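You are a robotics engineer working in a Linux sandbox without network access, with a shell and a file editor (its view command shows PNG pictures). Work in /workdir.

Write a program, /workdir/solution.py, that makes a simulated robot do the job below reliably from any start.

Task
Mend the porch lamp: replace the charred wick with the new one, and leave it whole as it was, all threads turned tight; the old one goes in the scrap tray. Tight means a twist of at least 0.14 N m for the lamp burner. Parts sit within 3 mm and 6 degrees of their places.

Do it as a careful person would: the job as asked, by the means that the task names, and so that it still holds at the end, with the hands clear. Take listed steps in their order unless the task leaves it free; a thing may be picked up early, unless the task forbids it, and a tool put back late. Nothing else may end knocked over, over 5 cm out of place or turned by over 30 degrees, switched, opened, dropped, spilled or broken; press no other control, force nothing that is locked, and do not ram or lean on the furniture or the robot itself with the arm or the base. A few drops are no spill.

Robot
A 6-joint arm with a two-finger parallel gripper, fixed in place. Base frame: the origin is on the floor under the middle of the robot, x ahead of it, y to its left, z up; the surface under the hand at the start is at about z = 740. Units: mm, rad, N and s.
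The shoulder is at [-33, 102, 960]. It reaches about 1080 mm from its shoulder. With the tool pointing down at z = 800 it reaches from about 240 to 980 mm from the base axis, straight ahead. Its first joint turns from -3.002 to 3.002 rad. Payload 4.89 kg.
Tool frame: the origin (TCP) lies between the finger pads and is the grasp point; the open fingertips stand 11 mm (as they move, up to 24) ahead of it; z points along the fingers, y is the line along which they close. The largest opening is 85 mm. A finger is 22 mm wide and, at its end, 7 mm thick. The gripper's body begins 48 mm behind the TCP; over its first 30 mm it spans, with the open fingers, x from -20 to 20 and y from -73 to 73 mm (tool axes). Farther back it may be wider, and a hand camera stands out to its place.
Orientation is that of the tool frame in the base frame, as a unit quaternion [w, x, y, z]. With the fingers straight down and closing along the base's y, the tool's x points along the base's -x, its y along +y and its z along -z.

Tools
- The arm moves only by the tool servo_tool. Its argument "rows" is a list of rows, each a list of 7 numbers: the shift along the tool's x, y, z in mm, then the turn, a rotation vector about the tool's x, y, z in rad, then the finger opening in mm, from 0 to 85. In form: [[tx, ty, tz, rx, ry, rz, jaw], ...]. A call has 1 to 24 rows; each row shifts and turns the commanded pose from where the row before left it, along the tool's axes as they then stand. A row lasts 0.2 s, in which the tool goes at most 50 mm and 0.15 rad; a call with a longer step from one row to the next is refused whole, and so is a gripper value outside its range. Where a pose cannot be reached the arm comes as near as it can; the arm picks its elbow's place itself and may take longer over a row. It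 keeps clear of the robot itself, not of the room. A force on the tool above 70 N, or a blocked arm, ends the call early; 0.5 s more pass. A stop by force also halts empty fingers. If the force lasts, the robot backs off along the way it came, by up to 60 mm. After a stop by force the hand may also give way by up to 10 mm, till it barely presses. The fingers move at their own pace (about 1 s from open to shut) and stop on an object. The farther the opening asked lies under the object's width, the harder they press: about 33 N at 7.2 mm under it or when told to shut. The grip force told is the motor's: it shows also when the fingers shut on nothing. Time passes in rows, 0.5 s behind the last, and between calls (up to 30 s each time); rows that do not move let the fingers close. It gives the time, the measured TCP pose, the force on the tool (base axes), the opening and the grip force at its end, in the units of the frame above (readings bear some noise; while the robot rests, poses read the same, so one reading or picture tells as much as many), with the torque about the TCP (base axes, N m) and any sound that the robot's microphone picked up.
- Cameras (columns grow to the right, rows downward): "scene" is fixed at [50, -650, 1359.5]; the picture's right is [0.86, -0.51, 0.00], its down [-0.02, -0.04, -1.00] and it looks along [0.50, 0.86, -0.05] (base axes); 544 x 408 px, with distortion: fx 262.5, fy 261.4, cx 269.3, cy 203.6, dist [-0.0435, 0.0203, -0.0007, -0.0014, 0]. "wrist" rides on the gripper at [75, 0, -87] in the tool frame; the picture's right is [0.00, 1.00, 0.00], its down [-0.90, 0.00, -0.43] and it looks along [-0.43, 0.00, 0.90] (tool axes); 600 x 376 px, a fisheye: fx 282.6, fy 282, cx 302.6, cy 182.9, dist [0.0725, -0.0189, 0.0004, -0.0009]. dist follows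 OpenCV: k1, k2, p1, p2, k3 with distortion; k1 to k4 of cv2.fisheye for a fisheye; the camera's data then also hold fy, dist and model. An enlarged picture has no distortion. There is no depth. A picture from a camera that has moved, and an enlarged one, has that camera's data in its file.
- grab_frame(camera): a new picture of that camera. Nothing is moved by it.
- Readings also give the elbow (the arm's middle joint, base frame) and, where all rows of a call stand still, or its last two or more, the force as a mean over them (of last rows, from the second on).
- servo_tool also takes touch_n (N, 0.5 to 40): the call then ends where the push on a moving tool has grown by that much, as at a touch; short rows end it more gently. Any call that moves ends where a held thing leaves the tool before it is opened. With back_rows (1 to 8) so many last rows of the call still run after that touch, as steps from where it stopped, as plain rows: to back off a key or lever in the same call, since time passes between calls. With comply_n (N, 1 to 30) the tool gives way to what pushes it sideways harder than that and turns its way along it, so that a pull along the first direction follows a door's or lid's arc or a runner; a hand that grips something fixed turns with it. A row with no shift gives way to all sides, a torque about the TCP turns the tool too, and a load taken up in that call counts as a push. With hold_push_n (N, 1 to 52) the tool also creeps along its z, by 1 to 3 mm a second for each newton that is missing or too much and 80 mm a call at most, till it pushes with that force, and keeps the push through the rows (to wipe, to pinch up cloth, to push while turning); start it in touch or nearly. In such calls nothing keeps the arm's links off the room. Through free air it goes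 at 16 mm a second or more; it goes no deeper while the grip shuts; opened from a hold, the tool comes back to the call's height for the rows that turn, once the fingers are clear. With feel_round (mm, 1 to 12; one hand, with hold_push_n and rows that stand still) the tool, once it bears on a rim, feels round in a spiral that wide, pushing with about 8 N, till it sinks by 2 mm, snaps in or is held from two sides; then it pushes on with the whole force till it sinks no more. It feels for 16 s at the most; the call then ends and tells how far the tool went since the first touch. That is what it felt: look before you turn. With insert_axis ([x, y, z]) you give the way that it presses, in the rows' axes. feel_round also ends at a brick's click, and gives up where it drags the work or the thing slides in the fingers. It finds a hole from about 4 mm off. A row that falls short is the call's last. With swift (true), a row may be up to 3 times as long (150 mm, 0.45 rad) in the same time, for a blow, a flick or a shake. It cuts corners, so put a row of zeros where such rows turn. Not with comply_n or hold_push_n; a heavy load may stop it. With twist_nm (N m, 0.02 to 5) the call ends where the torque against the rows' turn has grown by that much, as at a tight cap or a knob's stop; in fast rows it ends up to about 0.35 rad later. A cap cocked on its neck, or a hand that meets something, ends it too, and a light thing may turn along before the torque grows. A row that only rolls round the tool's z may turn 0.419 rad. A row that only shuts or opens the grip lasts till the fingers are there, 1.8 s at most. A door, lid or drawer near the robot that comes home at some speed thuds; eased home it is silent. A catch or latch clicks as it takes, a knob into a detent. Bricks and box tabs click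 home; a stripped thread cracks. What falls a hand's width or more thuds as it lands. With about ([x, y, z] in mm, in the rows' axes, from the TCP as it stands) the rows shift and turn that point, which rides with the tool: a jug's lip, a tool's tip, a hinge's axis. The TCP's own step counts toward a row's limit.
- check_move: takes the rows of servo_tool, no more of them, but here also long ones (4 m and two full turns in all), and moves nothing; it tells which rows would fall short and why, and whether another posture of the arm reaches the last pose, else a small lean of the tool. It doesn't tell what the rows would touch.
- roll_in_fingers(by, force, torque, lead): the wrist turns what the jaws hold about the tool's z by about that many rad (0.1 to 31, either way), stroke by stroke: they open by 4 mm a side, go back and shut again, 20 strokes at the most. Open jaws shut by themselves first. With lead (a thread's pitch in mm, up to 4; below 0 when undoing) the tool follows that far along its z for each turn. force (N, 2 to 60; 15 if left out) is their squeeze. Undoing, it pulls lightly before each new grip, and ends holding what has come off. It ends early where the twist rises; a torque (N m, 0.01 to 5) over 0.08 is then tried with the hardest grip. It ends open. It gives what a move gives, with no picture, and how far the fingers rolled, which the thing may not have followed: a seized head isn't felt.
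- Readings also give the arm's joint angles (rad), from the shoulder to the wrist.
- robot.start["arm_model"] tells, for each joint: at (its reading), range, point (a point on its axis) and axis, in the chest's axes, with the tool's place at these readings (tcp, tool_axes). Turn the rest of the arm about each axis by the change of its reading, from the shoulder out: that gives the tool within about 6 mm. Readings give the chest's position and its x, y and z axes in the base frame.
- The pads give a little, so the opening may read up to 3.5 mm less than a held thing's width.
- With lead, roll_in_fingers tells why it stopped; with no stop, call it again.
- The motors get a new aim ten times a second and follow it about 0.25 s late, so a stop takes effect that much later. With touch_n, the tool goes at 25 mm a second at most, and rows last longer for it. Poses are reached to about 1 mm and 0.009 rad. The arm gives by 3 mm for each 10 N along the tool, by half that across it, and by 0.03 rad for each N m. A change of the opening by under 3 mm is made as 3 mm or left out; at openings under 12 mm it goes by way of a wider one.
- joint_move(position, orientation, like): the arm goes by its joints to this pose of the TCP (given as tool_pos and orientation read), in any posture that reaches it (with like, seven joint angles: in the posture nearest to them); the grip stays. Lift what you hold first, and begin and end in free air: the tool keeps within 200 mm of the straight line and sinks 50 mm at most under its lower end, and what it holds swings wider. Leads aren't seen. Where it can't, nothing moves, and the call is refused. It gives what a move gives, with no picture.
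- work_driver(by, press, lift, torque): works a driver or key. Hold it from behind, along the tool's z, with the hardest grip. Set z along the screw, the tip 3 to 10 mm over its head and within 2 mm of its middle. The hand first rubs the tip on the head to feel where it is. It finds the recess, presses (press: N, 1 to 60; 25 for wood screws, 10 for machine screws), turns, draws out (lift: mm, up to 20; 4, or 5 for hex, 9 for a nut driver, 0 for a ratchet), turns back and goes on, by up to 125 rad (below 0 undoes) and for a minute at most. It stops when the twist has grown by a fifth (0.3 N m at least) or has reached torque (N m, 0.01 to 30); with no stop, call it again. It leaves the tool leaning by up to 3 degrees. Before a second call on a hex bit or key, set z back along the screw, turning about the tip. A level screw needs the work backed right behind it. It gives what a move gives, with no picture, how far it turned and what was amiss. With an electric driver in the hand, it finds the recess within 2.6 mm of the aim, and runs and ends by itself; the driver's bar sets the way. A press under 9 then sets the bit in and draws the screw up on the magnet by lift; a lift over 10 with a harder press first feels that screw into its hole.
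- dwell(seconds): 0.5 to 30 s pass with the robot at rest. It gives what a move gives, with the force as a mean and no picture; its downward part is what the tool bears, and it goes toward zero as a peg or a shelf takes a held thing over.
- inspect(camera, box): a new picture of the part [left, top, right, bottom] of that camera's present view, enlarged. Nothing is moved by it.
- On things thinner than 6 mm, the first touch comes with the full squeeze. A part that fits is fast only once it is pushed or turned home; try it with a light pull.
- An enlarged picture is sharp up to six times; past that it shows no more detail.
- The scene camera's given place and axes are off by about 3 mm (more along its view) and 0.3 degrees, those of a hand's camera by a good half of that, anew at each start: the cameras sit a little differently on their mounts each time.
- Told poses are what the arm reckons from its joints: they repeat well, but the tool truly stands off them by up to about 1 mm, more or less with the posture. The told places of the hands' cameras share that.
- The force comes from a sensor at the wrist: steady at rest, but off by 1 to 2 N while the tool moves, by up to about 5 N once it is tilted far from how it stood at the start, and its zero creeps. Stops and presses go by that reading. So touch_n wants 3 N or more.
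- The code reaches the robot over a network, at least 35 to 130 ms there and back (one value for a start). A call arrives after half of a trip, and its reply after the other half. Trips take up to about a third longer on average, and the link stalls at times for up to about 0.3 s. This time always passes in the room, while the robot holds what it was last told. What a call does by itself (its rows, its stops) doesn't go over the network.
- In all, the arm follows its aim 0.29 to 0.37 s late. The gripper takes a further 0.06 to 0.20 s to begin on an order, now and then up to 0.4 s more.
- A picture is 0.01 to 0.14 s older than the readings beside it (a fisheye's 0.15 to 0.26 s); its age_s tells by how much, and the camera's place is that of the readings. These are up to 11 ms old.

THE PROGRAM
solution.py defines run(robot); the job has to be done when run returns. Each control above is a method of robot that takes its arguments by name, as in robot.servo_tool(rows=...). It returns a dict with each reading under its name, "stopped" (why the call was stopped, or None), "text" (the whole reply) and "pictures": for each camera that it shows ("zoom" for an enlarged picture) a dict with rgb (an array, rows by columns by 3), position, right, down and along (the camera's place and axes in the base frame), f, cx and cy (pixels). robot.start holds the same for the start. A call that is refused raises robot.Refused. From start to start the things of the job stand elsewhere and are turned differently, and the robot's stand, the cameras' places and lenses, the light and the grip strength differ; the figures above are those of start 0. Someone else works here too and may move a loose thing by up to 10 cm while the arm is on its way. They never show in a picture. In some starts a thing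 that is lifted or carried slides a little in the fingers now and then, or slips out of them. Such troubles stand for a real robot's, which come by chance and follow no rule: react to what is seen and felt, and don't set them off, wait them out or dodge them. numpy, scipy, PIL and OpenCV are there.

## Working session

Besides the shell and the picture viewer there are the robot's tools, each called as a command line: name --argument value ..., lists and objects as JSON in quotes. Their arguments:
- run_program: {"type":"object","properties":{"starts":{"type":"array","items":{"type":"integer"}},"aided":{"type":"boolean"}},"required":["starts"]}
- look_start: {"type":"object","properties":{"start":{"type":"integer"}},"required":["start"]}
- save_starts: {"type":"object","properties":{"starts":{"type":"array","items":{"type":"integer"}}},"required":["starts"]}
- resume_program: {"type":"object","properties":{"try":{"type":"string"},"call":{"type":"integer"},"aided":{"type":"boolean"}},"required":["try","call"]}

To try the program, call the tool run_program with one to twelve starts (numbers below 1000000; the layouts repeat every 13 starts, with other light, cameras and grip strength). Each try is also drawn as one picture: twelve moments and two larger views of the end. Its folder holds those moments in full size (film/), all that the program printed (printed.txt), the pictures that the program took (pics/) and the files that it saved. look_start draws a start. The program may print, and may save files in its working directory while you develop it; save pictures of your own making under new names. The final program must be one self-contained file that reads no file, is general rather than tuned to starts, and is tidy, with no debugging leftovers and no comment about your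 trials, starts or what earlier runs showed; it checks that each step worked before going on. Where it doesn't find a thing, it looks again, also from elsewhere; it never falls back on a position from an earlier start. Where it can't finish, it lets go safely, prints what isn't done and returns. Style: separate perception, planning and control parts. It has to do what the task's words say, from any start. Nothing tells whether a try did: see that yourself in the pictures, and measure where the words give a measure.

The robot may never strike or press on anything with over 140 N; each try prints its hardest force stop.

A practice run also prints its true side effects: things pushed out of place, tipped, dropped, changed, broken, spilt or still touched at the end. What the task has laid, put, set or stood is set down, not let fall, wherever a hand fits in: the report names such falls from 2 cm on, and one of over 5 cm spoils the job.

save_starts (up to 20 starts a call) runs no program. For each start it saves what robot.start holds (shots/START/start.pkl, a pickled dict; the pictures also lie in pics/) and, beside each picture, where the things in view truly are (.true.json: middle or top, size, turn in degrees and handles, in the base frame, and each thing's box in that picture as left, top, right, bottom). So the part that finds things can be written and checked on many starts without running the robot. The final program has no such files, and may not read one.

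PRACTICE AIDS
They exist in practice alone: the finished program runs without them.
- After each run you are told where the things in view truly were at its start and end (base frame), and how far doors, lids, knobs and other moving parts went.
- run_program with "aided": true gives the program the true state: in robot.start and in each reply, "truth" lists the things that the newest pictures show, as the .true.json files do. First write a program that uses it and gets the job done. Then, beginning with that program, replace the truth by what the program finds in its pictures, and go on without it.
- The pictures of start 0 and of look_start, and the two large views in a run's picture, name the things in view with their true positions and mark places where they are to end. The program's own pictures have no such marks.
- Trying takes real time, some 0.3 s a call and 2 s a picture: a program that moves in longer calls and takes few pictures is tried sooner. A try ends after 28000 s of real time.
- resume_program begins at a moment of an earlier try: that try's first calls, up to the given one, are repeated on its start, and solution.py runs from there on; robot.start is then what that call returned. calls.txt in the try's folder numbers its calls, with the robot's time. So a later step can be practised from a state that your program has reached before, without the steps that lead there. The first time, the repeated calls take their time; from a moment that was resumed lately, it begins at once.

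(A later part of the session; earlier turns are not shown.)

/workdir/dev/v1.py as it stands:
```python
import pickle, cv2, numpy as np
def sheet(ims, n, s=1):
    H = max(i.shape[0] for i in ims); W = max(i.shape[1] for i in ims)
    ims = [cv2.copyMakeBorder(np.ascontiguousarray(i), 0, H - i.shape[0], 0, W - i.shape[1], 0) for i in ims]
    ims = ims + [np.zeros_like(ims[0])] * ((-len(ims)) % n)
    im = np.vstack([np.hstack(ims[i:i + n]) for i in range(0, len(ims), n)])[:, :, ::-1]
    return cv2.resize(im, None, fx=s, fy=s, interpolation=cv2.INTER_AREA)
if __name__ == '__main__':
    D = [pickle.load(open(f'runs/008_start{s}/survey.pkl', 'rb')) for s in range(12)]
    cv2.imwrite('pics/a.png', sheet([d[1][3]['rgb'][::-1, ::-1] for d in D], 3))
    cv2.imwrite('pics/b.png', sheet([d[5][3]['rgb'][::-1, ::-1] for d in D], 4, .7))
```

View /workdir/pics/b.png

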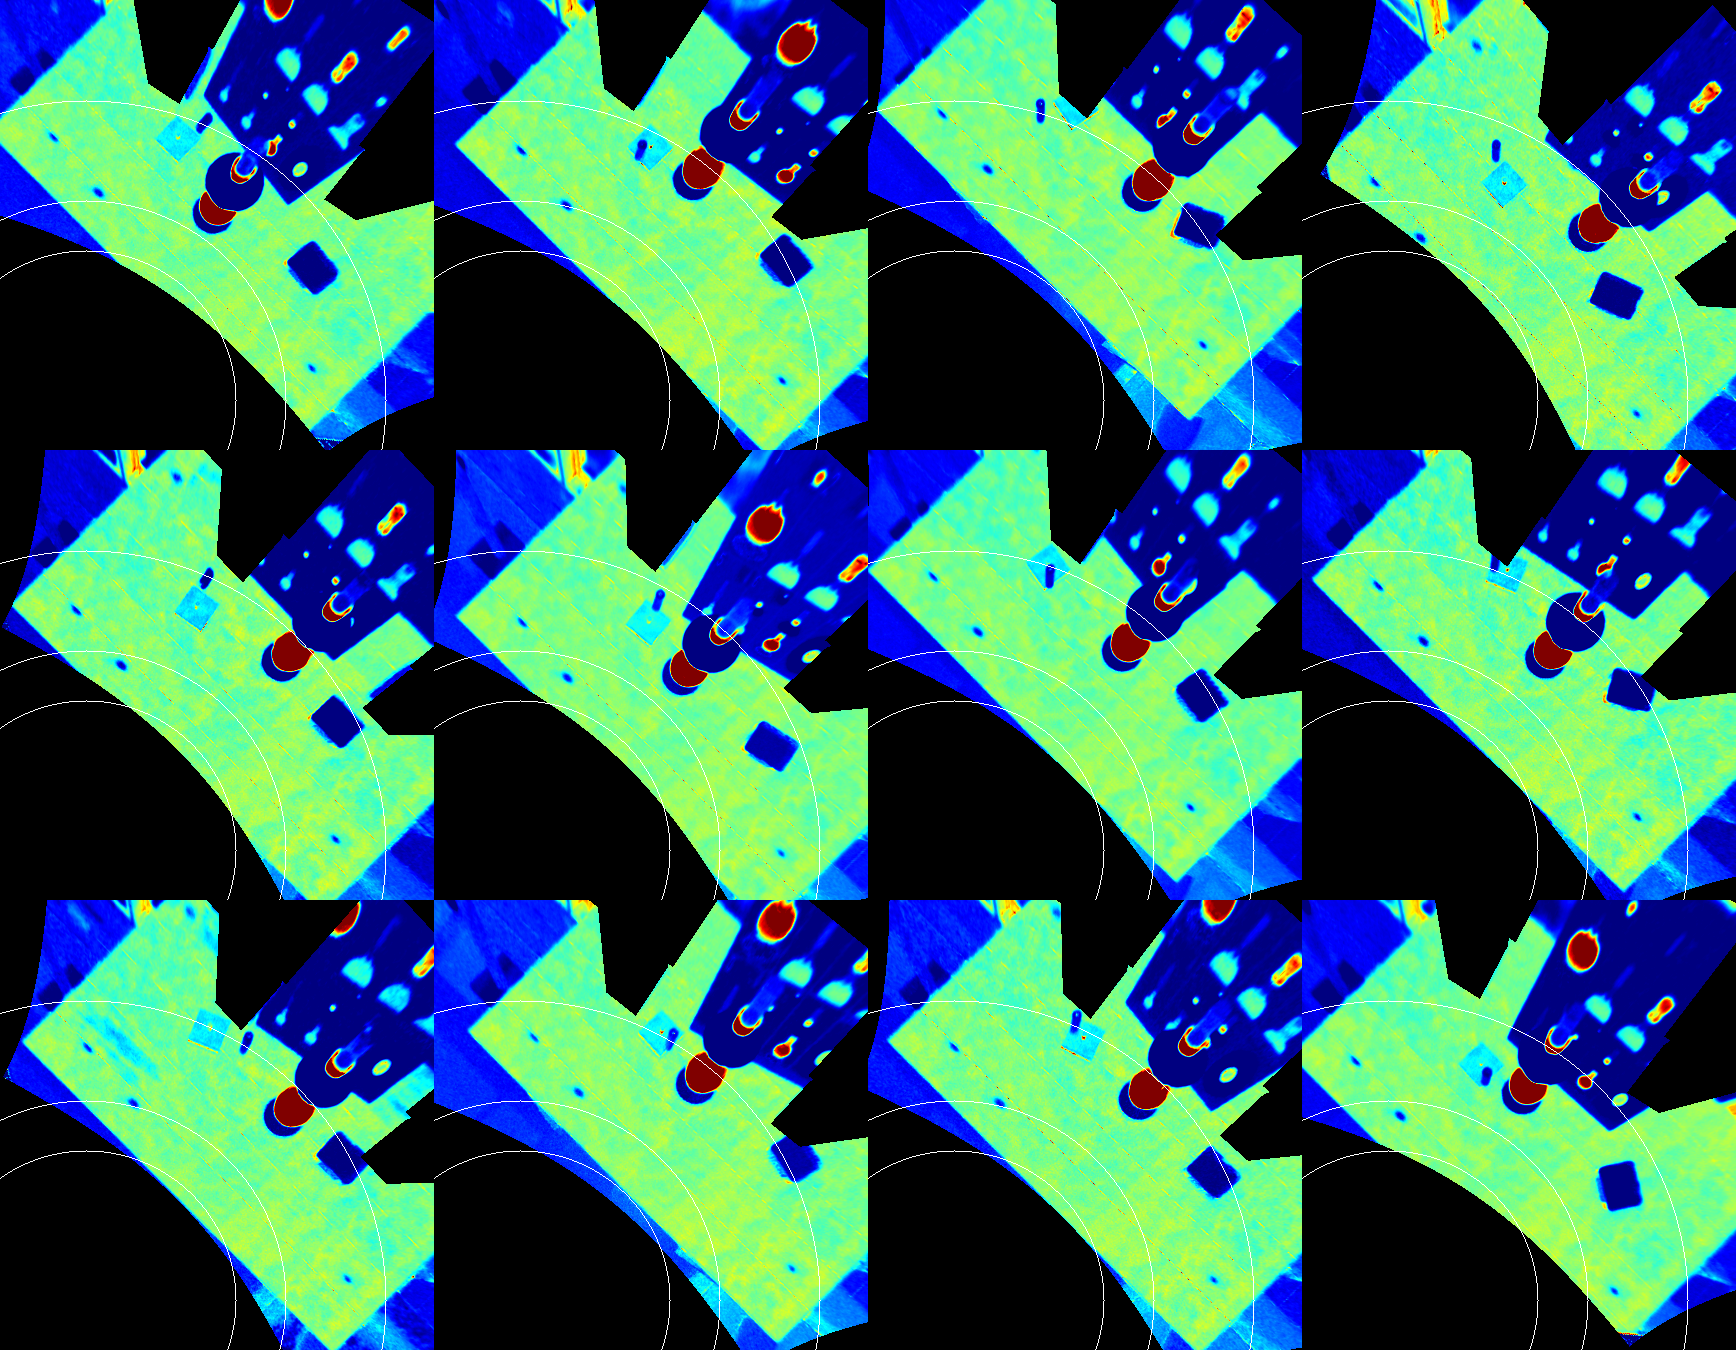

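```bash
cd /workdir; ls; ls src dev runs; cat src/10_shapes.py
```

```text
dev
pics
runs
shots
solution.py
src
start0
dev:
base.py
cat.py
core0.py
geo.py
lib.py
prof.py
t1.py
t2.py
v1.py

runs:
002_start0
003_start0
004_start0
005_start0
006_start0
007_start0
008_start0
008_start1
008_start10
008_start11
008_start2
008_start3
008_start4
008_start5
008_start6
008_start7
008_start8
008_start9

src:
10_shapes.py
20_percept.py
"""Mend the porch lamp: take it apart, change the wick and put it together again.

Sections: shapes, perception, planning, control, and the job that ties them together.
Lengths are in mm and angles in rad, in the robot's base frame unless said otherwise.
"""
from dataclasses import dataclass, replace

import cv2
import numpy as np
from scipy import ndimage
from scipy.spatial.transform import Rotation

TABLE_Z = 740.0
UP = np.array([0.0, 0.0, 1.0])


class Trouble(Exception):
    """A step did not work."""


def unit(v):
    v = np.asarray(v, float)
    return v / np.linalg.norm(v, axis=-1, keepdims=True)


def turn(rotvec):
    return Rotation.from_rotvec(rotvec).as_matrix()


def turn_between(a, b):
    """The shortest rotation that takes the direction a to the direction b."""
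    normal = np.cross(a, b)
    sine = np.linalg.norm(normal)
    return turn(normal * np.arctan2(sine, a @ b) / max(sine, 1e-9))


def level(heading):
    """The level direction with this heading."""
    return np.array([np.cos(heading), np.sin(heading), 0.0])


def at_height(point, z):
    return np.array([point[0], point[1], z], float)


def apart(a, b):
    """The distance of two points as seen from above."""
    return float(np.hypot(a[0] - b[0], a[1] - b[1]))


def wrap(angle):
    return (angle + np.pi) % (2 * np.pi) - np.pi


# ======================================================================================
# Shapes: every part of the lamp is a solid of revolution
# ======================================================================================

class Part:
    """A turned part. Points of its outline are (radius, height above its foot)."""

    CELL = 0.25

    def __init__(self, name, outer, inner, rings, seat=0.0, width=0.0, grip=0.0, squeeze=0.0):
        self.name = name
        self.outer = np.array(outer, float)    # the outer wall, from the foot up
        self.rings = rings                     # the creases that show as edges
        self.seat = seat                       # its foot above the table, in the whole lamp
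        self.width = width                     # between the pads
        self.grip = grip                       # the TCP above its foot while it is held
        self.squeeze = squeeze                 # how far under its width the jaws are driven
        self.radius, self.height = self.outer.max(axis=0)
        cells = np.round(np.array(outer + inner[::-1]) / self.CELL).astype(np.int32) + [0, 1]
        section = np.zeros(cells.max(axis=0)[::-1] + 3, np.uint8)
        cv2.fillPoly(section, [cells], 1)
        self.section = cv2.erode(section, np.ones((3, 3), np.uint8)).astype(bool)

    def contains(self, radius, height):
        row = np.clip(height / self.CELL + 1.5, 0, self.section.shape[0] - 1).astype(int)
        column = np.clip(radius / self.CELL + 0.5, 0, self.section.shape[1] - 1).astype(int)
        return self.section[row, column]


FONT = Part("font",
            outer=[(61.8, 0), (61.8, 6), (30, 10), (30, 20), (46, 30), (52, 48), (43, 69),
                   (18.4, 78), (18.4, 89), (7.5, 89), (7.5, 116)],
            inner=[(0, 0), (0, 80), (4.9, 80), (4.9, 116)],
            rings=[(7.5, 116), (4.9, 116), (18.4, 89), (13.65, 89), (18.4, 78.2)])
WICK_WALL = dict(outer=[(11.42, 0), (11.42, 41.8)], inner=[(8.27, 0), (8.27, 41.8)],
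                 rings=[(11.42, 41.8), (8.27, 41.8), (11.42, 0)],
                 seat=78.2, width=21.1, grip=42.0, squeeze=6.0)
OLD_WICK = Part("charred wick", **WICK_WALL)
NEW_WICK = Part("new wick", **WICK_WALL)
BURNER = Part("burner", outer=[(24.33, 0), (24.33, 45)],
              inner=[(19, 0), (19, 14), (12.35, 14), (12.35, 34.1), (21, 34.1), (21, 43.5),
                     (22.49, 45)],
              rings=[(24.33, 45), (22.49, 45), (12.35, 34.1), (24.33, 0)],
              seat=78.0, width=46.3, grip=42.0, squeeze=10.0)
SPREADER = Part("flame spreader",
                outer=[(3.0, 0), (4.25, 1.5), (4.25, 18), (7.4, 18), (7.4, 26), (13.4, 26),
                       (13.4, 38.6), (12.2, 40)],
                inner=[(0, 0), (0, 40)],
                rings=[(13.35, 39.05), (13.4, 26), (7.4, 18), (4.25, 1.5)],
                seat=98.0, width=26.5, grip=51.0, squeeze=10.0)
CHIMNEY = Part("glass chimney",
               outer=[(20.1, 0), (20.1, 18), (27.7, 37), (27.7, 54), (17.1, 74), (16.45, 135)],
               inner=[(17.9, 0), (17.9, 18), (25.4, 37), (25.4, 54), (14.9, 74), (14.18, 135)],
               rings=[(16.45, 135), (14.18, 135), (27.7, 37)],
               seat=112.0, width=33.0, grip=120.0, squeeze=6.0)
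SHADE = Part("enamel shade", outer=[(61.77, 2.2), (23.43, 29.6), (23.43, 48.2)],
             inner=[(59, 0), (19.6, 28), (19.6, 48.2)],
             rings=[(23.43, 48.2), (19.6, 48.2), (23.43, 29.6), (61.77, 2.2)],
             seat=151.5, width=46.3, grip=53.0, squeeze=10.0)


@dataclass(frozen=True, eq=False)
class Body:
    """A part at a place: the middle of its foot and the way that its axis points."""

    part: Part
    foot: np.ndarray
    axis: np.ndarray = None

    def __post_init__(self):
        if self.axis is None:
            object.__setattr__(self, "axis", UP)

    def at(self, height):
        return self.foot + height * self.axis

    @property
    def middle(self):
        return self.at(self.part.height / 2)

    @property
    def top(self):
        return self.at(self.part.height)

    @property
    def tilt(self):
        return float(np.arccos(np.clip(self.axis[2], -1, 1)))

    def shifted(self, step):
        return replace(self, foot=self.foot + step)

    def turned(self, rotation, pivot):
        return Body(self.part, pivot + rotation @ (self.foot - pivot), rotation @ self.axis)

    def hides(self, points, eye):
        """Which points does this body cover, as seen from the eye?"""
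        rays = unit(eye - points)
        bound = np.hypot(self.part.radius, self.part.height / 2)
        first = np.maximum(((self.middle - points) * rays).sum(axis=1) - bound, 1.0)
        steps = first[:, None] + np.arange(0, 2 * bound, 0.8)
        path = (points - self.foot)[:, None] + steps[..., None] * rays[:, None]
        height = path @ self.axis
        radius = np.sqrt(np.maximum((path * path).sum(axis=2) - height ** 2, 0))
        return self.part.contains(radius, height).any(axis=1)

    def outline(self, eye, spacing):
        """Points and directions of the creases and silhouettes that face the eye."""
        to_eye = eye - self.foot
        eye_height = to_eye @ self.axis
        across = to_eye - eye_height * self.axis + 1e-6
        near = unit(across)
        side = np.cross(self.axis, near)
        points, tangents = [], []
        for radius, height in self.part.rings:
            count = int(np.clip(2 * np.pi * radius / spacing, 12, 120 / spacing))
            angle = np.linspace(0, 2 * np.pi, count, endpoint=False)[:, None]
            if self.part is SPREADER and height > 30:    # a rounded edge shows only as a skyline
                angle = angle[np.cos(angle[:, 0]) < 0.2]
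            points.append(self.at(height) + radius * (np.cos(angle) * near + np.sin(angle) * side))
            tangents.append(np.cos(angle) * side - np.sin(angle) * near)
        for (r0, h0), (r1, h1) in zip(self.part.outer, self.part.outer[1:]):
            if h1 - h0 < 6 or self.part is FONT and h0 < 78:
                continue
            cosine = (r0 + (r1 - r0) / (h1 - h0) * (eye_height - h0)) / np.linalg.norm(across)
            if abs(cosine) > 0.95:
                continue
            share = np.linspace(0.1, 0.9, max(2, int((h1 - h0) / spacing / 1.5)))[:, None]
            for sign in (-1, 1):
                out = cosine * near + sign * np.sqrt(1 - cosine ** 2) * side
                low, high = self.at(h0) + r0 * out, self.at(h1) + r1 * out
                points.append(low + share * (high - low))
                tangents.append(np.tile(unit(high - low), (len(share), 1)))
        points, tangents = np.vstack(points), np.vstack(tangents)
        seen = ~self.hides(points, eye)
        return points[seen], tangents[seen]


@dataclass(frozen=True, eq=False)
class Hand:
    """The gripper at a pose, as a few boxes."""

    pos: np.ndarray
    rot: np.ndarray
    gap: float

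    CAMERA = np.array([75.0, 0.0, -87.0])

    @property
    def tip(self):
        """How far the fingertips stand ahead of the TCP; they advance as they close."""
        return np.sqrt(57.0 ** 2 - (self.gap / 2 - 6) ** 2) - 32.8

    def boxes(self):
        half, tip = self.gap / 2, self.tip
        boxes = [((-21, -45, -140), (21, 45, -48))]
        for x, (y0, y1), (z0, z1) in ((11.5, (half - 0.3, half + 18), (tip - 39, tip + 0.5)),
                                      (20, (min(half, 10 + 0.35 * half), 73), (-60, tip - 37))):
            boxes += [((-x, y0, z0), (x, y1, z1)), ((-x, -y1, z0), (x, -y0, z1))]
        return np.array(boxes, float)

    def hides(self, points, eye):
        start = (eye - self.pos) @ self.rot
        rays = (points - eye) @ self.rot + 1e-9
        crossings = (self.boxes()[:, :, None, :] - start) / rays
        enter, leave = crossings.min(axis=1).max(axis=2), crossings.max(axis=1).min(axis=2)
        return ((enter < leave) & (enter < 1) & (leave > 0)).any(axis=0)
```

```bash
cd /workdir; cat src/20_percept.py; cat dev/lib.py; cat dev/base.py; cat solution.py
```

```text
# ======================================================================================
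# Perception: pictures in, places of things out
# ======================================================================================

class View:
    """A picture of the hand camera, with the camera's place corrected by its mount error."""

    def __init__(self, picture, hand, mount_error):
        self.picture, self.hand = picture, hand
        self.rgb = np.asarray(picture["rgb"], np.float32)
        self.axes = np.array([picture["right"], picture["down"], picture["along"]], float)
        self.eye = np.array(picture["position"], float) + mount_error @ self.axes
        self.size = np.array(self.rgb.shape[1::-1])
        self.gradient = self._gradient(self.rgb)
        self._evidence = {}

    @staticmethod
    def _gradient(rgb):
        """Colour gradients, in units of the weakest one that counts as an edge."""
        smooth = cv2.GaussianBlur(rgb, (0, 0), 1.0)
        gx, gy = cv2.Sobel(smooth, -1, 1, 0, scale=0.125), cv2.Sobel(smooth, -1, 0, 1, scale=0.125)
        floor = max(1.5, 2.2 * float(np.median(np.sqrt((gx * gx + gy * gy).sum(axis=2)))))
        return gx / floor, gy / floor

    def project(self, points):
        return lens(self.picture, (points - self.eye) @ self.axes.T)

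    def shows(self, points, blockers=()):
        """Which points are in the picture and not covered?"""
        pixels = self.project(points)
        seen = ((pixels > 4) & (pixels < self.size - 5)).all(axis=1)
        for blocker in (self.hand, *blockers):
            if seen.any():
                seen[seen] = ~blocker.hides(points[seen], self.eye)
        return seen

    def scale(self, point):
        """Pixels per mm at this point."""
        return self.picture["f"] / max((point - self.eye) @ self.axes[2], 20.0)

    def colours(self, points, blur=0.0):
        pixels = self.project(points).astype(np.float32).reshape(-1, points.shape[-2], 2)
        rgb = cv2.GaussianBlur(self.rgb, (0, 0), blur) if blur else self.rgb
        return cv2.remap(rgb, pixels[..., 0], pixels[..., 1], cv2.INTER_LINEAR).reshape(points.shape)

    def normals(self, points, tangents):
        pixels = self.project(points)
        return pixels, unit(self.project(points + 0.1 * tangents) - pixels)[:, ::-1] * [1, -1]

    def edges_near(self, pixels, normals, reach):
        """The offset of the best edge along each normal, and whether there is one."""
        steps = np.arange(-np.ceil(reach) - 0.5, np.ceil(reach) + 0.6, 0.5)
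        probes = (pixels[:, None] + steps[:, None] * normals[:, None]).astype(np.float32)
        gx, gy = (cv2.remap(g, probes[..., 0], probes[..., 1], cv2.INTER_LINEAR)
                  for g in self.gradient)
        nx, ny = normals[:, 0, None, None], normals[:, 1, None, None]
        across = np.linalg.norm(gx * nx + gy * ny, axis=2)
        along = np.linalg.norm(gy * nx - gx * ny, axis=2)[:, 1:-1]
        left, mid, right = across[:, :-2], across[:, 1:-1], across[:, 2:]
        peaks = (mid >= left) & (mid > right) & (mid > 2 * along) & (mid > 1)
        merit = peaks * mid / (mid + 3) * np.exp(-(steps[1:-1] / reach) ** 2)
        best = np.arange(len(pixels)), merit.argmax(axis=1)
        bend = np.maximum(2 * mid[best] - left[best] - right[best], 1e-6)
        found = merit[best] > 0
        return found * (steps[1:-1][best[1]] + 0.25 * (right[best] - left[best]) / bend), found

    def evidence(self, shrink):
        """For each of 12 directions, a small picture of how much edge lies that way."""
        if shrink not in self._evidence:
            small = cv2.resize(self.rgb, None, fx=1 / shrink, fy=1 / shrink,
                               interpolation=cv2.INTER_AREA)
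            gx, gy = self._gradient(small)
            xx, xy, yy = (gx * gx).sum(axis=2), (gx * gy).sum(axis=2), (gy * gy).sum(axis=2)
            layers = []
            for angle in np.arange(12) * np.pi / 12:
                c, s = np.cos(angle), np.sin(angle)
                energy = np.maximum(c * c * xx + 2 * c * s * xy + s * s * yy, 0)
                layer = energy / (energy + 2) * (energy / (xx + yy + 1e-6)) ** 4
                layer[[0, -1]] = layer[:, [0, -1]] = 0
                layers.append(layer)
            self._evidence[shrink] = np.array(layers, np.float32)
        return self._evidence[shrink]


def lens(picture, ahead):
    """Pixels of points that are given in the camera's axes."""
    across, depth = ahead[..., :2], ahead[..., 2:]
    if picture.get("model") != "fisheye":
        return across / np.maximum(depth, 1.0) * picture["f"] + [picture["cx"], picture["cy"]]
    radius = np.maximum(np.linalg.norm(across, axis=-1, keepdims=True), 1e-9)
    angle = np.minimum(np.arctan2(radius, depth), 1.4)
    bent = angle * np.polyval([*picture["dist"][::-1], 1.0], angle ** 2)
    return across / radius * bent * [picture["f"], picture["fy"]] + [picture["cx"], picture["cy"]]


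@dataclass(frozen=True, eq=False)
class Sighting:
    body: Body
    support: float    # the share of its edges in view that the picture bears out
    in_view: float    # the share of its edges that is in view

    @property
    def score(self):
        return self.support * min(1.0, self.in_view / 0.5)


def visible_outline(view, body, blockers, spacing):
    points, tangents = body.outline(view.eye, spacing)
    seen = view.shows(points, blockers)
    return points[seen], tangents[seen], seen.mean()


def fit(view, body, freedom, blockers=(), basis=np.eye(3), slack=1.0):
    """Move a body until its edges lie on those of the picture.

    freedom: how far it may shift along and turn about each column of basis (standard deviations).
    slack: how far its edges may be off to begin with.
    """
    scale = view.scale(body.middle)
    spread = np.array(freedom, float)
    moved = np.zeros(6)
    for reach in (1.5 * slack, slack, slack, 0.6 * slack, 0.4, 0.3, 0.3):
        points, tangents, in_view = visible_outline(view, body, blockers, 1.0)
        if len(points) < 15:
            return Sighting(body, 0.0, 0.0)
        pixels, normals = view.normals(points, tangents)
        reach = max(2.0, reach * scale)
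        offsets, found = view.edges_near(pixels, normals, reach)
        pivot = body.top
        motions = [*basis.T, *(np.cross(axis, points - pivot) for axis in basis.T)]
        slopes = np.array([((view.project(points + 1e-3 * motion) - pixels) * normals).sum(axis=1)
                           for motion in motions]).T * 1e3
        step = np.zeros(6)
        for _ in range(4):
            weights = 0.25 * found / (1 + ((offsets - slopes @ step) / (0.35 * reach)) ** 2)
            step = np.linalg.solve(slopes.T @ (slopes * weights[:, None]) + np.diag(spread ** -2),
                                   slopes.T @ (weights * offsets) - moved / spread ** 2)
        moved += step
        body = body.turned(turn(basis @ step[3:]), pivot).shifted(basis @ step[:3])
    close = abs(offsets - slopes @ step) < 0.7 + 0.12 * scale
    return Sighting(body, float((found & close).mean()), float(in_view))


def scan(view, body, shifts, step, blockers=()):
    """How well the body's edges match the picture after each of these shifts."""
    points, tangents, in_view = visible_outline(view, body, blockers, 1.5 + step)
    if in_view < 0.2:
        return np.zeros(len(shifts))
    shrink = max(1.0, round(2 * view.scale(body.middle) * step / 1.7) / 2)
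    evidence = view.evidence(shrink)
    normals = view.normals(points, tangents)[1]
    layer = np.round(np.arctan2(normals[:, 1], normals[:, 0]) * 12 / np.pi).astype(int) % 12
    ahead = (points - view.eye) @ view.axes.T + (shifts @ view.axes.T)[:, None]
    pixels = ((lens(view.picture, ahead) + 0.5) / shrink).astype(int)
    rows = np.clip(pixels[..., 1], 0, evidence.shape[1] - 1)
    columns = np.clip(pixels[..., 0], 0, evidence.shape[2] - 1)
    return evidence[layer, rows, columns].mean(axis=1) * min(1.0, in_view / 0.5)


def grid(first, second, half, step):
    """A square of shifts along two directions."""
    ticks = np.arange(-np.round(half / step), np.round(half / step) + 1) * step
    return (ticks[:, None, None] * first + ticks[None, :, None] * second).reshape(-1, 3)


def best_match(view, guesses, shifts, step, freedom, blockers=(), basis=np.eye(3), tries=4):
    """Scan round every guess, then fit the most promising places."""
    leads = []
    for guess in guesses:
        scores = scan(view, guess, shifts, step, blockers)
        leads.append((scores.max(), guess.shifted(shifts[scores.argmax()])))
    leads.sort(key=lambda lead: -lead[0])
    return max((fit(view, body, freedom, blockers, basis, step) for _, body in leads[:tries]),
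               key=lambda sighting: sighting.score)


def find_upright(view, guess, half, blockers=(), rises=(0.0,)):
    """Look for a standing part within half of where it is guessed to be."""
    east, north = np.eye(3)[:2]
    step = 1.0 if half < 70 else 1.5
    tile = min(half, 18.0)
    tiles = grid(east, north, half - tile, 2 * tile)
    guesses = [guess.shifted(tile_shift + rise * UP) for tile_shift in tiles for rise in rises]
    return best_match(view, guesses, grid(east, north, tile, step), step,
                      (20, 20, 2, 0.004, 0.004, 0.004), blockers)


def find_in_hand(view, guess):
    """Look for a held part, which may have slid or swung between the pads."""
    hand = view.hand
    pivot = hand.pos + (hand.tip - 8) * hand.rot[:, 2]
    guess = guess.shifted(-((guess.at((pivot - guess.foot) @ guess.axis) - hand.pos) @ hand.rot[:, 1])
                          * hand.rot[:, 1])
    swings = np.linspace(-0.42, 0.42, 29 if guess.part.height + guess.part.radius > 80 else 15)
    guesses = [guess.turned(turn(swing * hand.rot[:, 1]), pivot) for swing in swings]
    shifts = grid(hand.rot[:, 0], hand.rot[:, 2], 16, 0.8)
    return best_match(view, guesses, shifts, 0.8, (10, 1, 10, 0.02, 0.3, 0.05), basis=hand.rot)

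import sys, pickle, glob, json, time, re
sys.path.insert(0, '/workdir/dev')
from v1 import sheet
exec(''.join(open(f).read() for f in sorted(glob.glob('/workdir/src/*.py'))))
def overlay(view, bodies, blockers=(), text=''):
    im = np.clip(view.rgb, 0, 255).astype(np.uint8).copy()
    for b in bodies:
        P, T, _ = visible_outline(view, b, blockers, 1.0)
        if len(P) == 0: continue
        px, n = view.normals(P, T); off, ok = view.edges_near(px, n, 2.5)
        ok &= abs(off) < .7 + .12 * view.scale(b.middle)
        for u, k in zip(px, ok): cv2.circle(im, tuple(np.round(u * 16).astype(int).tolist()), 20, (0, 255, 0) if k else (255, 0, 0), -1, cv2.LINE_AA, 4)
    im = im[::-1, ::-1].copy()
    cv2.putText(im, text, (4, 18), 0, .55, (255, 0, 255), 2)
    return im
def loadpic(f):
    d = json.load(open(f + '.json'))
    d = {k: (np.array(v) if isinstance(v, list) else v) for k, v in d.items()}
    d['rgb'] = cv2.imread(f + '.png')[:, :, ::-1].copy(); return d
def hand_of(pic, gap):
    A = np.array([pic['right'], pic['down'], pic['along']]); M = np.array([[0, 1, 0], [-.903, 0, -.4296], [-.4296, 0, .903]])
    R = A.T @ M
    return Hand(pic['position'] - R @ Hand.CAMERA, R, gap)
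def desc(s): return f'{s.body.part.name} foot {s.body.foot.round(2)} axis {s.body.axis.round(3)} sup {s.support:.2f} view {s.in_view:.2f}'
import numpy as np, cv2, pickle
from scipy.spatial.transform import Rotation as Rot

def quat_R(q):
    return Rot.from_quat([q[1], q[2], q[3], q[0]]).as_matrix()

def down_R(yaw, pitch=0.0):
    """Fingers down; the hand camera lies opposite to the heading yaw. pitch leans the fingers toward the heading."""
    R0 = np.array([[-1., 0, 0], [0, 1, 0], [0, 0, -1]])
    return Rot.from_euler('z', yaw).as_matrix() @ Rot.from_euler('y', -pitch).as_matrix() @ R0

class Arm:
    def __init__(s, robot):
        s.r = robot; s.take(robot.start); s.jaw = 85.0
        s.cp = s.p.copy(); s.cR = s.R.copy()
    def take(s, o):
        s.o = o; s.p = np.array(o['tool_pos'], float); s.R = quat_R(o['orientation'])
        return o
    def rows_to(s, p, R, jaw, step=45, rstep=0.14, p0=None, R0=None):
        p0 = s.p if p0 is None else p0; R0 = s.R if R0 is None else R0
        rv = Rot.from_matrix(R0.T @ R).as_rotvec()
        n = max(1, int(np.ceil(np.linalg.norm(p - p0) / step)), int(np.ceil(np.linalg.norm(rv) / rstep)))
        rows = []; Rc = R0
        for i in range(n):
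            rows.append(list(Rc.T @ (p - p0) / n) + list(rv / n) + [jaw])
            Rc = Rc @ Rot.from_rotvec(rv / n).as_matrix()
        return [[float(x) for x in r] for r in rows]
    def go(s, p, R=None, jaw=None, step=45, **kw):
        p = np.array(p, float); R = s.R if R is None else R
        if jaw is not None: s.jaw = jaw
        rows = s.rows_to(p, R, s.jaw, step)
        while rows:
            o = s.take(s.r.servo_tool(rows=rows[:24], **kw)); rows = rows[24:]
            if o['stopped']: break
        return o
    def rel(s, rows, **kw):
        s.jaw = rows[-1][6]
        return s.take(s.r.servo_tool(rows=[[float(x) for x in r] for r in rows], **kw))

def show(o, tag=''):
    print('==', tag, o['text'].replace('\n', ' | ')[:900])

def save(name, o):
    pickle.dump(o, open(name + '.pkl', 'wb'))

def project(pic, P):
    P = np.atleast_2d(np.array(P, float)) - pic['position']
    c = np.stack([P @ pic['right'], P @ pic['down'], P @ pic['along']], 1)
    if pic.get('model') == 'fisheye':
        r = np.hypot(c[:, 0], c[:, 1]); th = np.arctan2(r, c[:, 2]); k = pic['dist']
        td = th * (1 + k[0] * th**2 + k[1] * th**4 + k[2] * th**6 + k[3] * th**8)
        s = td / np.maximum(r, 1e-9)
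        return np.stack([pic['f'] * c[:, 0] * s + pic['cx'], pic['fy'] * c[:, 1] * s + pic['cy']], 1)
    return np.stack([pic['f'] * c[:, 0] / c[:, 2] + pic['cx'], pic['f'] * c[:, 1] / c[:, 2] + pic['cy']], 1)

def zoom_at(a, P, half):
    o = a.r.grab_frame(camera='wrist'); pic = o['pictures']['wrist']
    u, v = project(pic, P)[0]
    h = half * pic['f'] / np.linalg.norm(np.array(P) - pic['position'])
    box = [int(max(0, u - h)), int(max(0, v - h)), int(min(600, u + h)), int(min(376, v + h))]
    z = a.r.inspect(camera='wrist', box=box)
    print('zoom', box, z['text'])
    tr(z)
    return z

def tr(o, names=('flame spreader', 'lamp burner', 'charred wick', 'new wick', 'lamp font')):
    for t in o.get('truth', []):
        if t['name'] in names: print('      ', t['name'], t['centre'], t['yaw'], t['tilt'])

def show(o, tag=''):
    import re
    t = o['text'].replace('\n', ' | ')
    t = re.sub(r'\| (orientation|elbow|chest position|chest axes|joint angles):[^|]*', '', t)
    print('==', tag, t[:900])
import numpy as np, cv2, pickle
from scipy.spatial.transform import Rotation as Rot

def quat_R(q):
    return Rot.from_quat([q[1], q[2], q[3], q[0]]).as_matrix()

def down_R(yaw, pitch=0.0):
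    """Fingers down; the hand camera lies opposite to the heading yaw. pitch leans the fingers toward the heading."""
    R0 = np.array([[-1., 0, 0], [0, 1, 0], [0, 0, -1]])
    return Rot.from_euler('z', yaw).as_matrix() @ Rot.from_euler('y', -pitch).as_matrix() @ R0

class Arm:
    def __init__(s, robot):
        s.r = robot; s.take(robot.start); s.jaw = 85.0
        s.cp = s.p.copy(); s.cR = s.R.copy()
    def take(s, o):
        s.o = o; s.p = np.array(o['tool_pos'], float); s.R = quat_R(o['orientation'])
        return o
    def rows_to(s, p, R, jaw, step=45, rstep=0.14, p0=None, R0=None):
        p0 = s.p if p0 is None else p0; R0 = s.R if R0 is None else R0
        rv = Rot.from_matrix(R0.T @ R).as_rotvec()
        n = max(1, int(np.ceil(np.linalg.norm(p - p0) / step)), int(np.ceil(np.linalg.norm(rv) / rstep)))
        rows = []; Rc = R0
        for i in range(n):
            rows.append(list(Rc.T @ (p - p0) / n) + list(rv / n) + [jaw])
            Rc = Rc @ Rot.from_rotvec(rv / n).as_matrix()
        return [[float(x) for x in r] for r in rows]
    def go(s, p, R=None, jaw=None, step=45, **kw):
        p = np.array(p, float); R = s.R if R is None else R
        if jaw is not None: s.jaw = jaw
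        rows = s.rows_to(p, R, s.jaw, step)
        while rows:
            o = s.take(s.r.servo_tool(rows=rows[:24], **kw)); rows = rows[24:]
            if o['stopped']: break
        return o
    def rel(s, rows, **kw):
        s.jaw = rows[-1][6]
        return s.take(s.r.servo_tool(rows=[[float(x) for x in r] for r in rows], **kw))

def show(o, tag=''):
    print('==', tag, o['text'].replace('\n', ' | ')[:900])

def save(name, o):
    pickle.dump(o, open(name + '.pkl', 'wb'))

def project(pic, P):
    P = np.atleast_2d(np.array(P, float)) - pic['position']
    c = np.stack([P @ pic['right'], P @ pic['down'], P @ pic['along']], 1)
    if pic.get('model') == 'fisheye':
        r = np.hypot(c[:, 0], c[:, 1]); th = np.arctan2(r, c[:, 2]); k = pic['dist']
        td = th * (1 + k[0] * th**2 + k[1] * th**4 + k[2] * th**6 + k[3] * th**8)
        s = td / np.maximum(r, 1e-9)
        return np.stack([pic['f'] * c[:, 0] * s + pic['cx'], pic['fy'] * c[:, 1] * s + pic['cy']], 1)
    return np.stack([pic['f'] * c[:, 0] / c[:, 2] + pic['cx'], pic['f'] * c[:, 1] / c[:, 2] + pic['cy']], 1)

def zoom_at(a, P, half):
    o = a.r.grab_frame(camera='wrist'); pic = o['pictures']['wrist']
    u, v = project(pic, P)[0]
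    h = half * pic['f'] / np.linalg.norm(np.array(P) - pic['position'])
    box = [int(max(0, u - h)), int(max(0, v - h)), int(min(600, u + h)), int(min(376, v + h))]
    z = a.r.inspect(camera='wrist', box=box)
    print('zoom', box, z['text'])
    tr(z)
    return z

def tr(o, names=('flame spreader', 'lamp burner', 'charred wick', 'new wick', 'lamp font')):
    for t in o.get('truth', []):
        if t['name'] in names: print('      ', t['name'], t['centre'], t['yaw'], t['tilt'])

def show(o, tag=''):
    import re
    t = o['text'].replace('\n', ' | ')
    t = re.sub(r'\| (orientation|elbow|chest position|chest axes|joint angles):[^|]*', '', t)
    print('==', tag, t[:900])

def run(robot):
    a = Arm(robot)
    Z = np.array([0, 0, 1.])
    T = {t['name']: t for t in robot.start['truth']}
    L = np.array(T['lamp font']['centre']); L[2] = 0
    az = np.arctan2(L[1], L[0] - 60); h = np.array([np.cos(az), np.sin(az), 0])
    out = []
    def keep(n, o):
        out.append((n, a.p, a.R, list(o['pictures'].values())[0], o['truth']))
    a0 = np.arctan2(a.p[1], a.p[0] - 60)
    for t in (0, .5, 1):
        y = a0 + (az - a0) * t
        a.go(np.array([60 + 480 * np.cos(y), 480 * np.sin(y), 1200]), down_R(y, 0.2)); a.rel([[0] * 6 + [85]] * 2)
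        if t != .5: keep('over', robot.grab_frame(camera='wrist'))
    for dy, dz in ((0, 0), (-1.9, 0), (1.9, 0)):
        a.go(L + 1020 * Z, down_R(az + dy / 2)); a.go(L + 1020 * Z, down_R(az + dy)); a.rel([[0] * 6 + [85]] * 2)
        keep('lamp', robot.inspect(camera='wrist', box=[190, 50, 415, 275]))
        a.go(a.p, down_R(az + dy / 2))
    a.go(a.p, down_R(az))
    for n, key in (('new wick', 'centre'), ('scrap tray inside', 'top')):
        W = np.array([t for o in out for t in o[4] if t['name'] == n][-1][key]); W[2] = 0
        y = np.arctan2(W[1], W[0] - 60); g = np.array([np.cos(y), np.sin(y), 0])
        a.go(np.array([60, 0, 1050]) + 520 * np.array([np.cos(az), np.sin(az), 0]), down_R(az))
        a.go(np.array([60, 0, 1050]) + 520 * g, down_R(y))
        a.go(W - 70 * g + 1000 * Z); a.go(W - 40 * g + 910 * Z); a.rel([[0] * 6 + [85]] * 2)
        keep(n, robot.inspect(camera='wrist', box=[170, 20, 435, 285]))
        a.go(W - 70 * g + 1000 * Z); a.go(np.array([60, 0, 1050]) + 520 * g, down_R(y)); az = y
    save('survey', out)
    print({t['name']: (t.get('centre'), t['yaw']) for o in out for t in o[4]})
```

```bash
cd /workdir; cat dev/t2.py; cat dev/t1.py; cat dev/v1.py; cat dev/cat.py; nproc; python3 -c "import cv2,scipy,numpy,sys;print(cv2.__version__,scipy.__version__,numpy.__version__,sys.version)"; cat shots/0/pics/000_wrist.true.json | head -c 3000
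```

```text
exec(open('/workdir/dev/lib.py').read())
ims = []
for s in range(12):
    n, p, R, pic, tr = pickle.load(open(f'runs/008_start{s}/survey.pkl', 'rb'))[1]
    v = View(pic, Hand(p, R, 85), np.zeros(3))
    X, Y = np.meshgrid(np.arange(-200, 1100, 3.), np.arange(1200, -150, -3.)); P = np.stack([X, Y, 0 * X + 750], -1)
    seen = v.shows(P.reshape(-1, 3)).reshape(X.shape); c = v.colours(P)
    y = (c[..., 1] - c[..., 2]) / (c[..., 1] + c[..., 2] + 10)
    near = seen & (np.hypot(X - p[0], Y - p[1]) < 250); w = np.median(y[near])
    print(s, w)
    im = cv2.applyColorMap(np.clip(y / w * 128, 0, 255).astype(np.uint8), cv2.COLORMAP_JET)[:, :, ::-1] * seen[..., None]
    im = np.ascontiguousarray(im)
    for r in (450, 600, 900): cv2.circle(im, (int(260 / 3), 400), r // 3, (255, 255, 255), 1)
    ims.append(im)
cv2.imwrite('pics/b.png', sheet(ims, 4))
exec(open('/workdir/dev/lib.py').read())
M = pickle.load(open('runs/007_start0/multi.pkl', 'rb')); mount = np.array([2.72, .2, .2])
G = dict(font=(FONT, [437, 567, 740]), shade=(SHADE, [511, 394, 740]), burner=(BURNER, [292, 524, 740]), spreader=(SPREADER, [351, 471, 740]), chimney=(CHIMNEY, [301, 609, 740]), old=(OLD_WICK, [726, 401, 744]))
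ims = []
for i, (n, p, R, pic, _) in enumerate(M):
    v = View(pic, Hand(p, R, 85), mount); t = time.time()
    s = find_upright(v, Body(G[n][0], np.array(G[n][1], float) + [5, -4, 0]), 15)
    print(desc(s), round(time.time() - t, 2))
    if i % 3 == 0: ims.append(overlay(v, [s.body]))
for f, part, gap, grip in (('004_start0/pics/110_zoom', SPREADER, 26.5, 50), ('005_start0/pics/169_zoom', BURNER, 46.3, 42), ('005_start0/pics/201_zoom', OLD_WICK, 22.8, 42), ('003_start0/pics/070_wrist', CHIMNEY, 34, 118), ('003_start0/pics/034_wrist', SHADE, 46, 52)):
    pic = loadpic('runs/' + f); h = hand_of(pic, gap); v = View(pic, h, mount); t = time.time()
    s = find_in_hand(v, Body(part, h.pos - grip * UP)); print(desc(s), ((s.body.foot - h.pos) @ h.rot).round(2), round(time.time() - t, 2)); ims.append(overlay(v, [s.body]))
pic = loadpic('runs/004_start0/pics/124_zoom'); v = View(pic, hand_of(pic, 85), mount); s = find_upright(v, Body(SPREADER, np.array([351., 471, 740])), 10); print(desc(s)); ims.append(overlay(v, [s.body]))
cv2.imwrite('pics/a.png', sheet(ims, 4))
import pickle, cv2, numpy as np
def sheet(ims, n, s=1):
    H = max(i.shape[0] for i in ims); W = max(i.shape[1] for i in ims)
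    ims = [cv2.copyMakeBorder(np.ascontiguousarray(i), 0, H - i.shape[0], 0, W - i.shape[1], 0) for i in ims]
    ims = ims + [np.zeros_like(ims[0])] * ((-len(ims)) % n)
    im = np.vstack([np.hstack(ims[i:i + n]) for i in range(0, len(ims), n)])[:, :, ::-1]
    return cv2.resize(im, None, fx=s, fy=s, interpolation=cv2.INTER_AREA)
if __name__ == '__main__':
    D = [pickle.load(open(f'runs/008_start{s}/survey.pkl', 'rb')) for s in range(12)]
    cv2.imwrite('pics/a.png', sheet([d[1][3]['rgb'][::-1, ::-1] for d in D], 3))
    cv2.imwrite('pics/b.png', sheet([d[5][3]['rgb'][::-1, ::-1] for d in D], 4, .7))
import sys, cv2, numpy as np
# usage: cat.py out ncols rot files...
out, n, rot = sys.argv[1], int(sys.argv[2]), int(sys.argv[3])
ims = [cv2.imread(f) for f in sys.argv[4:]]
if rot: ims = [i[::-1, ::-1] for i in ims]
H = max(i.shape[0] for i in ims); W = max(i.shape[1] for i in ims)
res = []
for f, i in zip(sys.argv[4:], ims):
    c = np.zeros((H, W, 3), np.uint8); c[:i.shape[0], :i.shape[1]] = i
    cv2.putText(c, f.split('/')[-1][:-4], (4, 14), 0, 0.45, (0, 0, 255), 1); res.append(c)
res += [np.zeros((H, W, 3), np.uint8)] * ((-len(res)) % n)
cv2.imwrite(out, np.vstack([np.hstack(res[i:i + n]) for i in range(0, len(res), n)]))
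2
4.12.0 1.16.1 2.3.5 3.13.15 (main, Aug  5 2026, 12:25:43) [GCC 15.3.0]
{"time_s": 0.0, "things": [{"name": "lamp font", "centre": [437.0, 567.0, 798.0], "size": [124.0, 124.0, 116.0], "yaw": 22.0, "tilt": 0, "foot_top_z": [740.0, 856.0], "box": [334, 116, 397, 173]}, {"name": "new wick", "centre": [407.0, 835.0, 751.0], "size": [21.0, 21.0, 42.0], "yaw": 136.0, "tilt": 90, "foot_top_z": [736.0, 766.0], "box": [480, 127, 498, 150]}, {"name": "glass chimney", "centre": [437.0, 567.0, 920.0], "size": [56.0, 53.0, 135.0], "yaw": 22.0, "tilt": 0, "foot_top_z": [852.0, 987.0], "box": [381, 183, 422, 225]}, {"name": "enamel shade", "centre": [437.0, 567.0, 916.0], "size": [124.0, 118.0, 48.0], "yaw": 22.0, "tilt": 0, "foot_top_z": [891.0, 940.0], "box": [344, 139, 427, 218]}, {"name": "lamp burner", "centre": [437.0, 567.0, 841.0], "size": [47.0, 49.0, 45.0], "yaw": 22.0, "tilt": 0, "foot_top_z": [818.0, 863.0]}, {"name": "scrap tray inside", "top": [726.0, 400.0, 744.0], "size": [116.0, 86.0], "yaw": -50.0}]}
```

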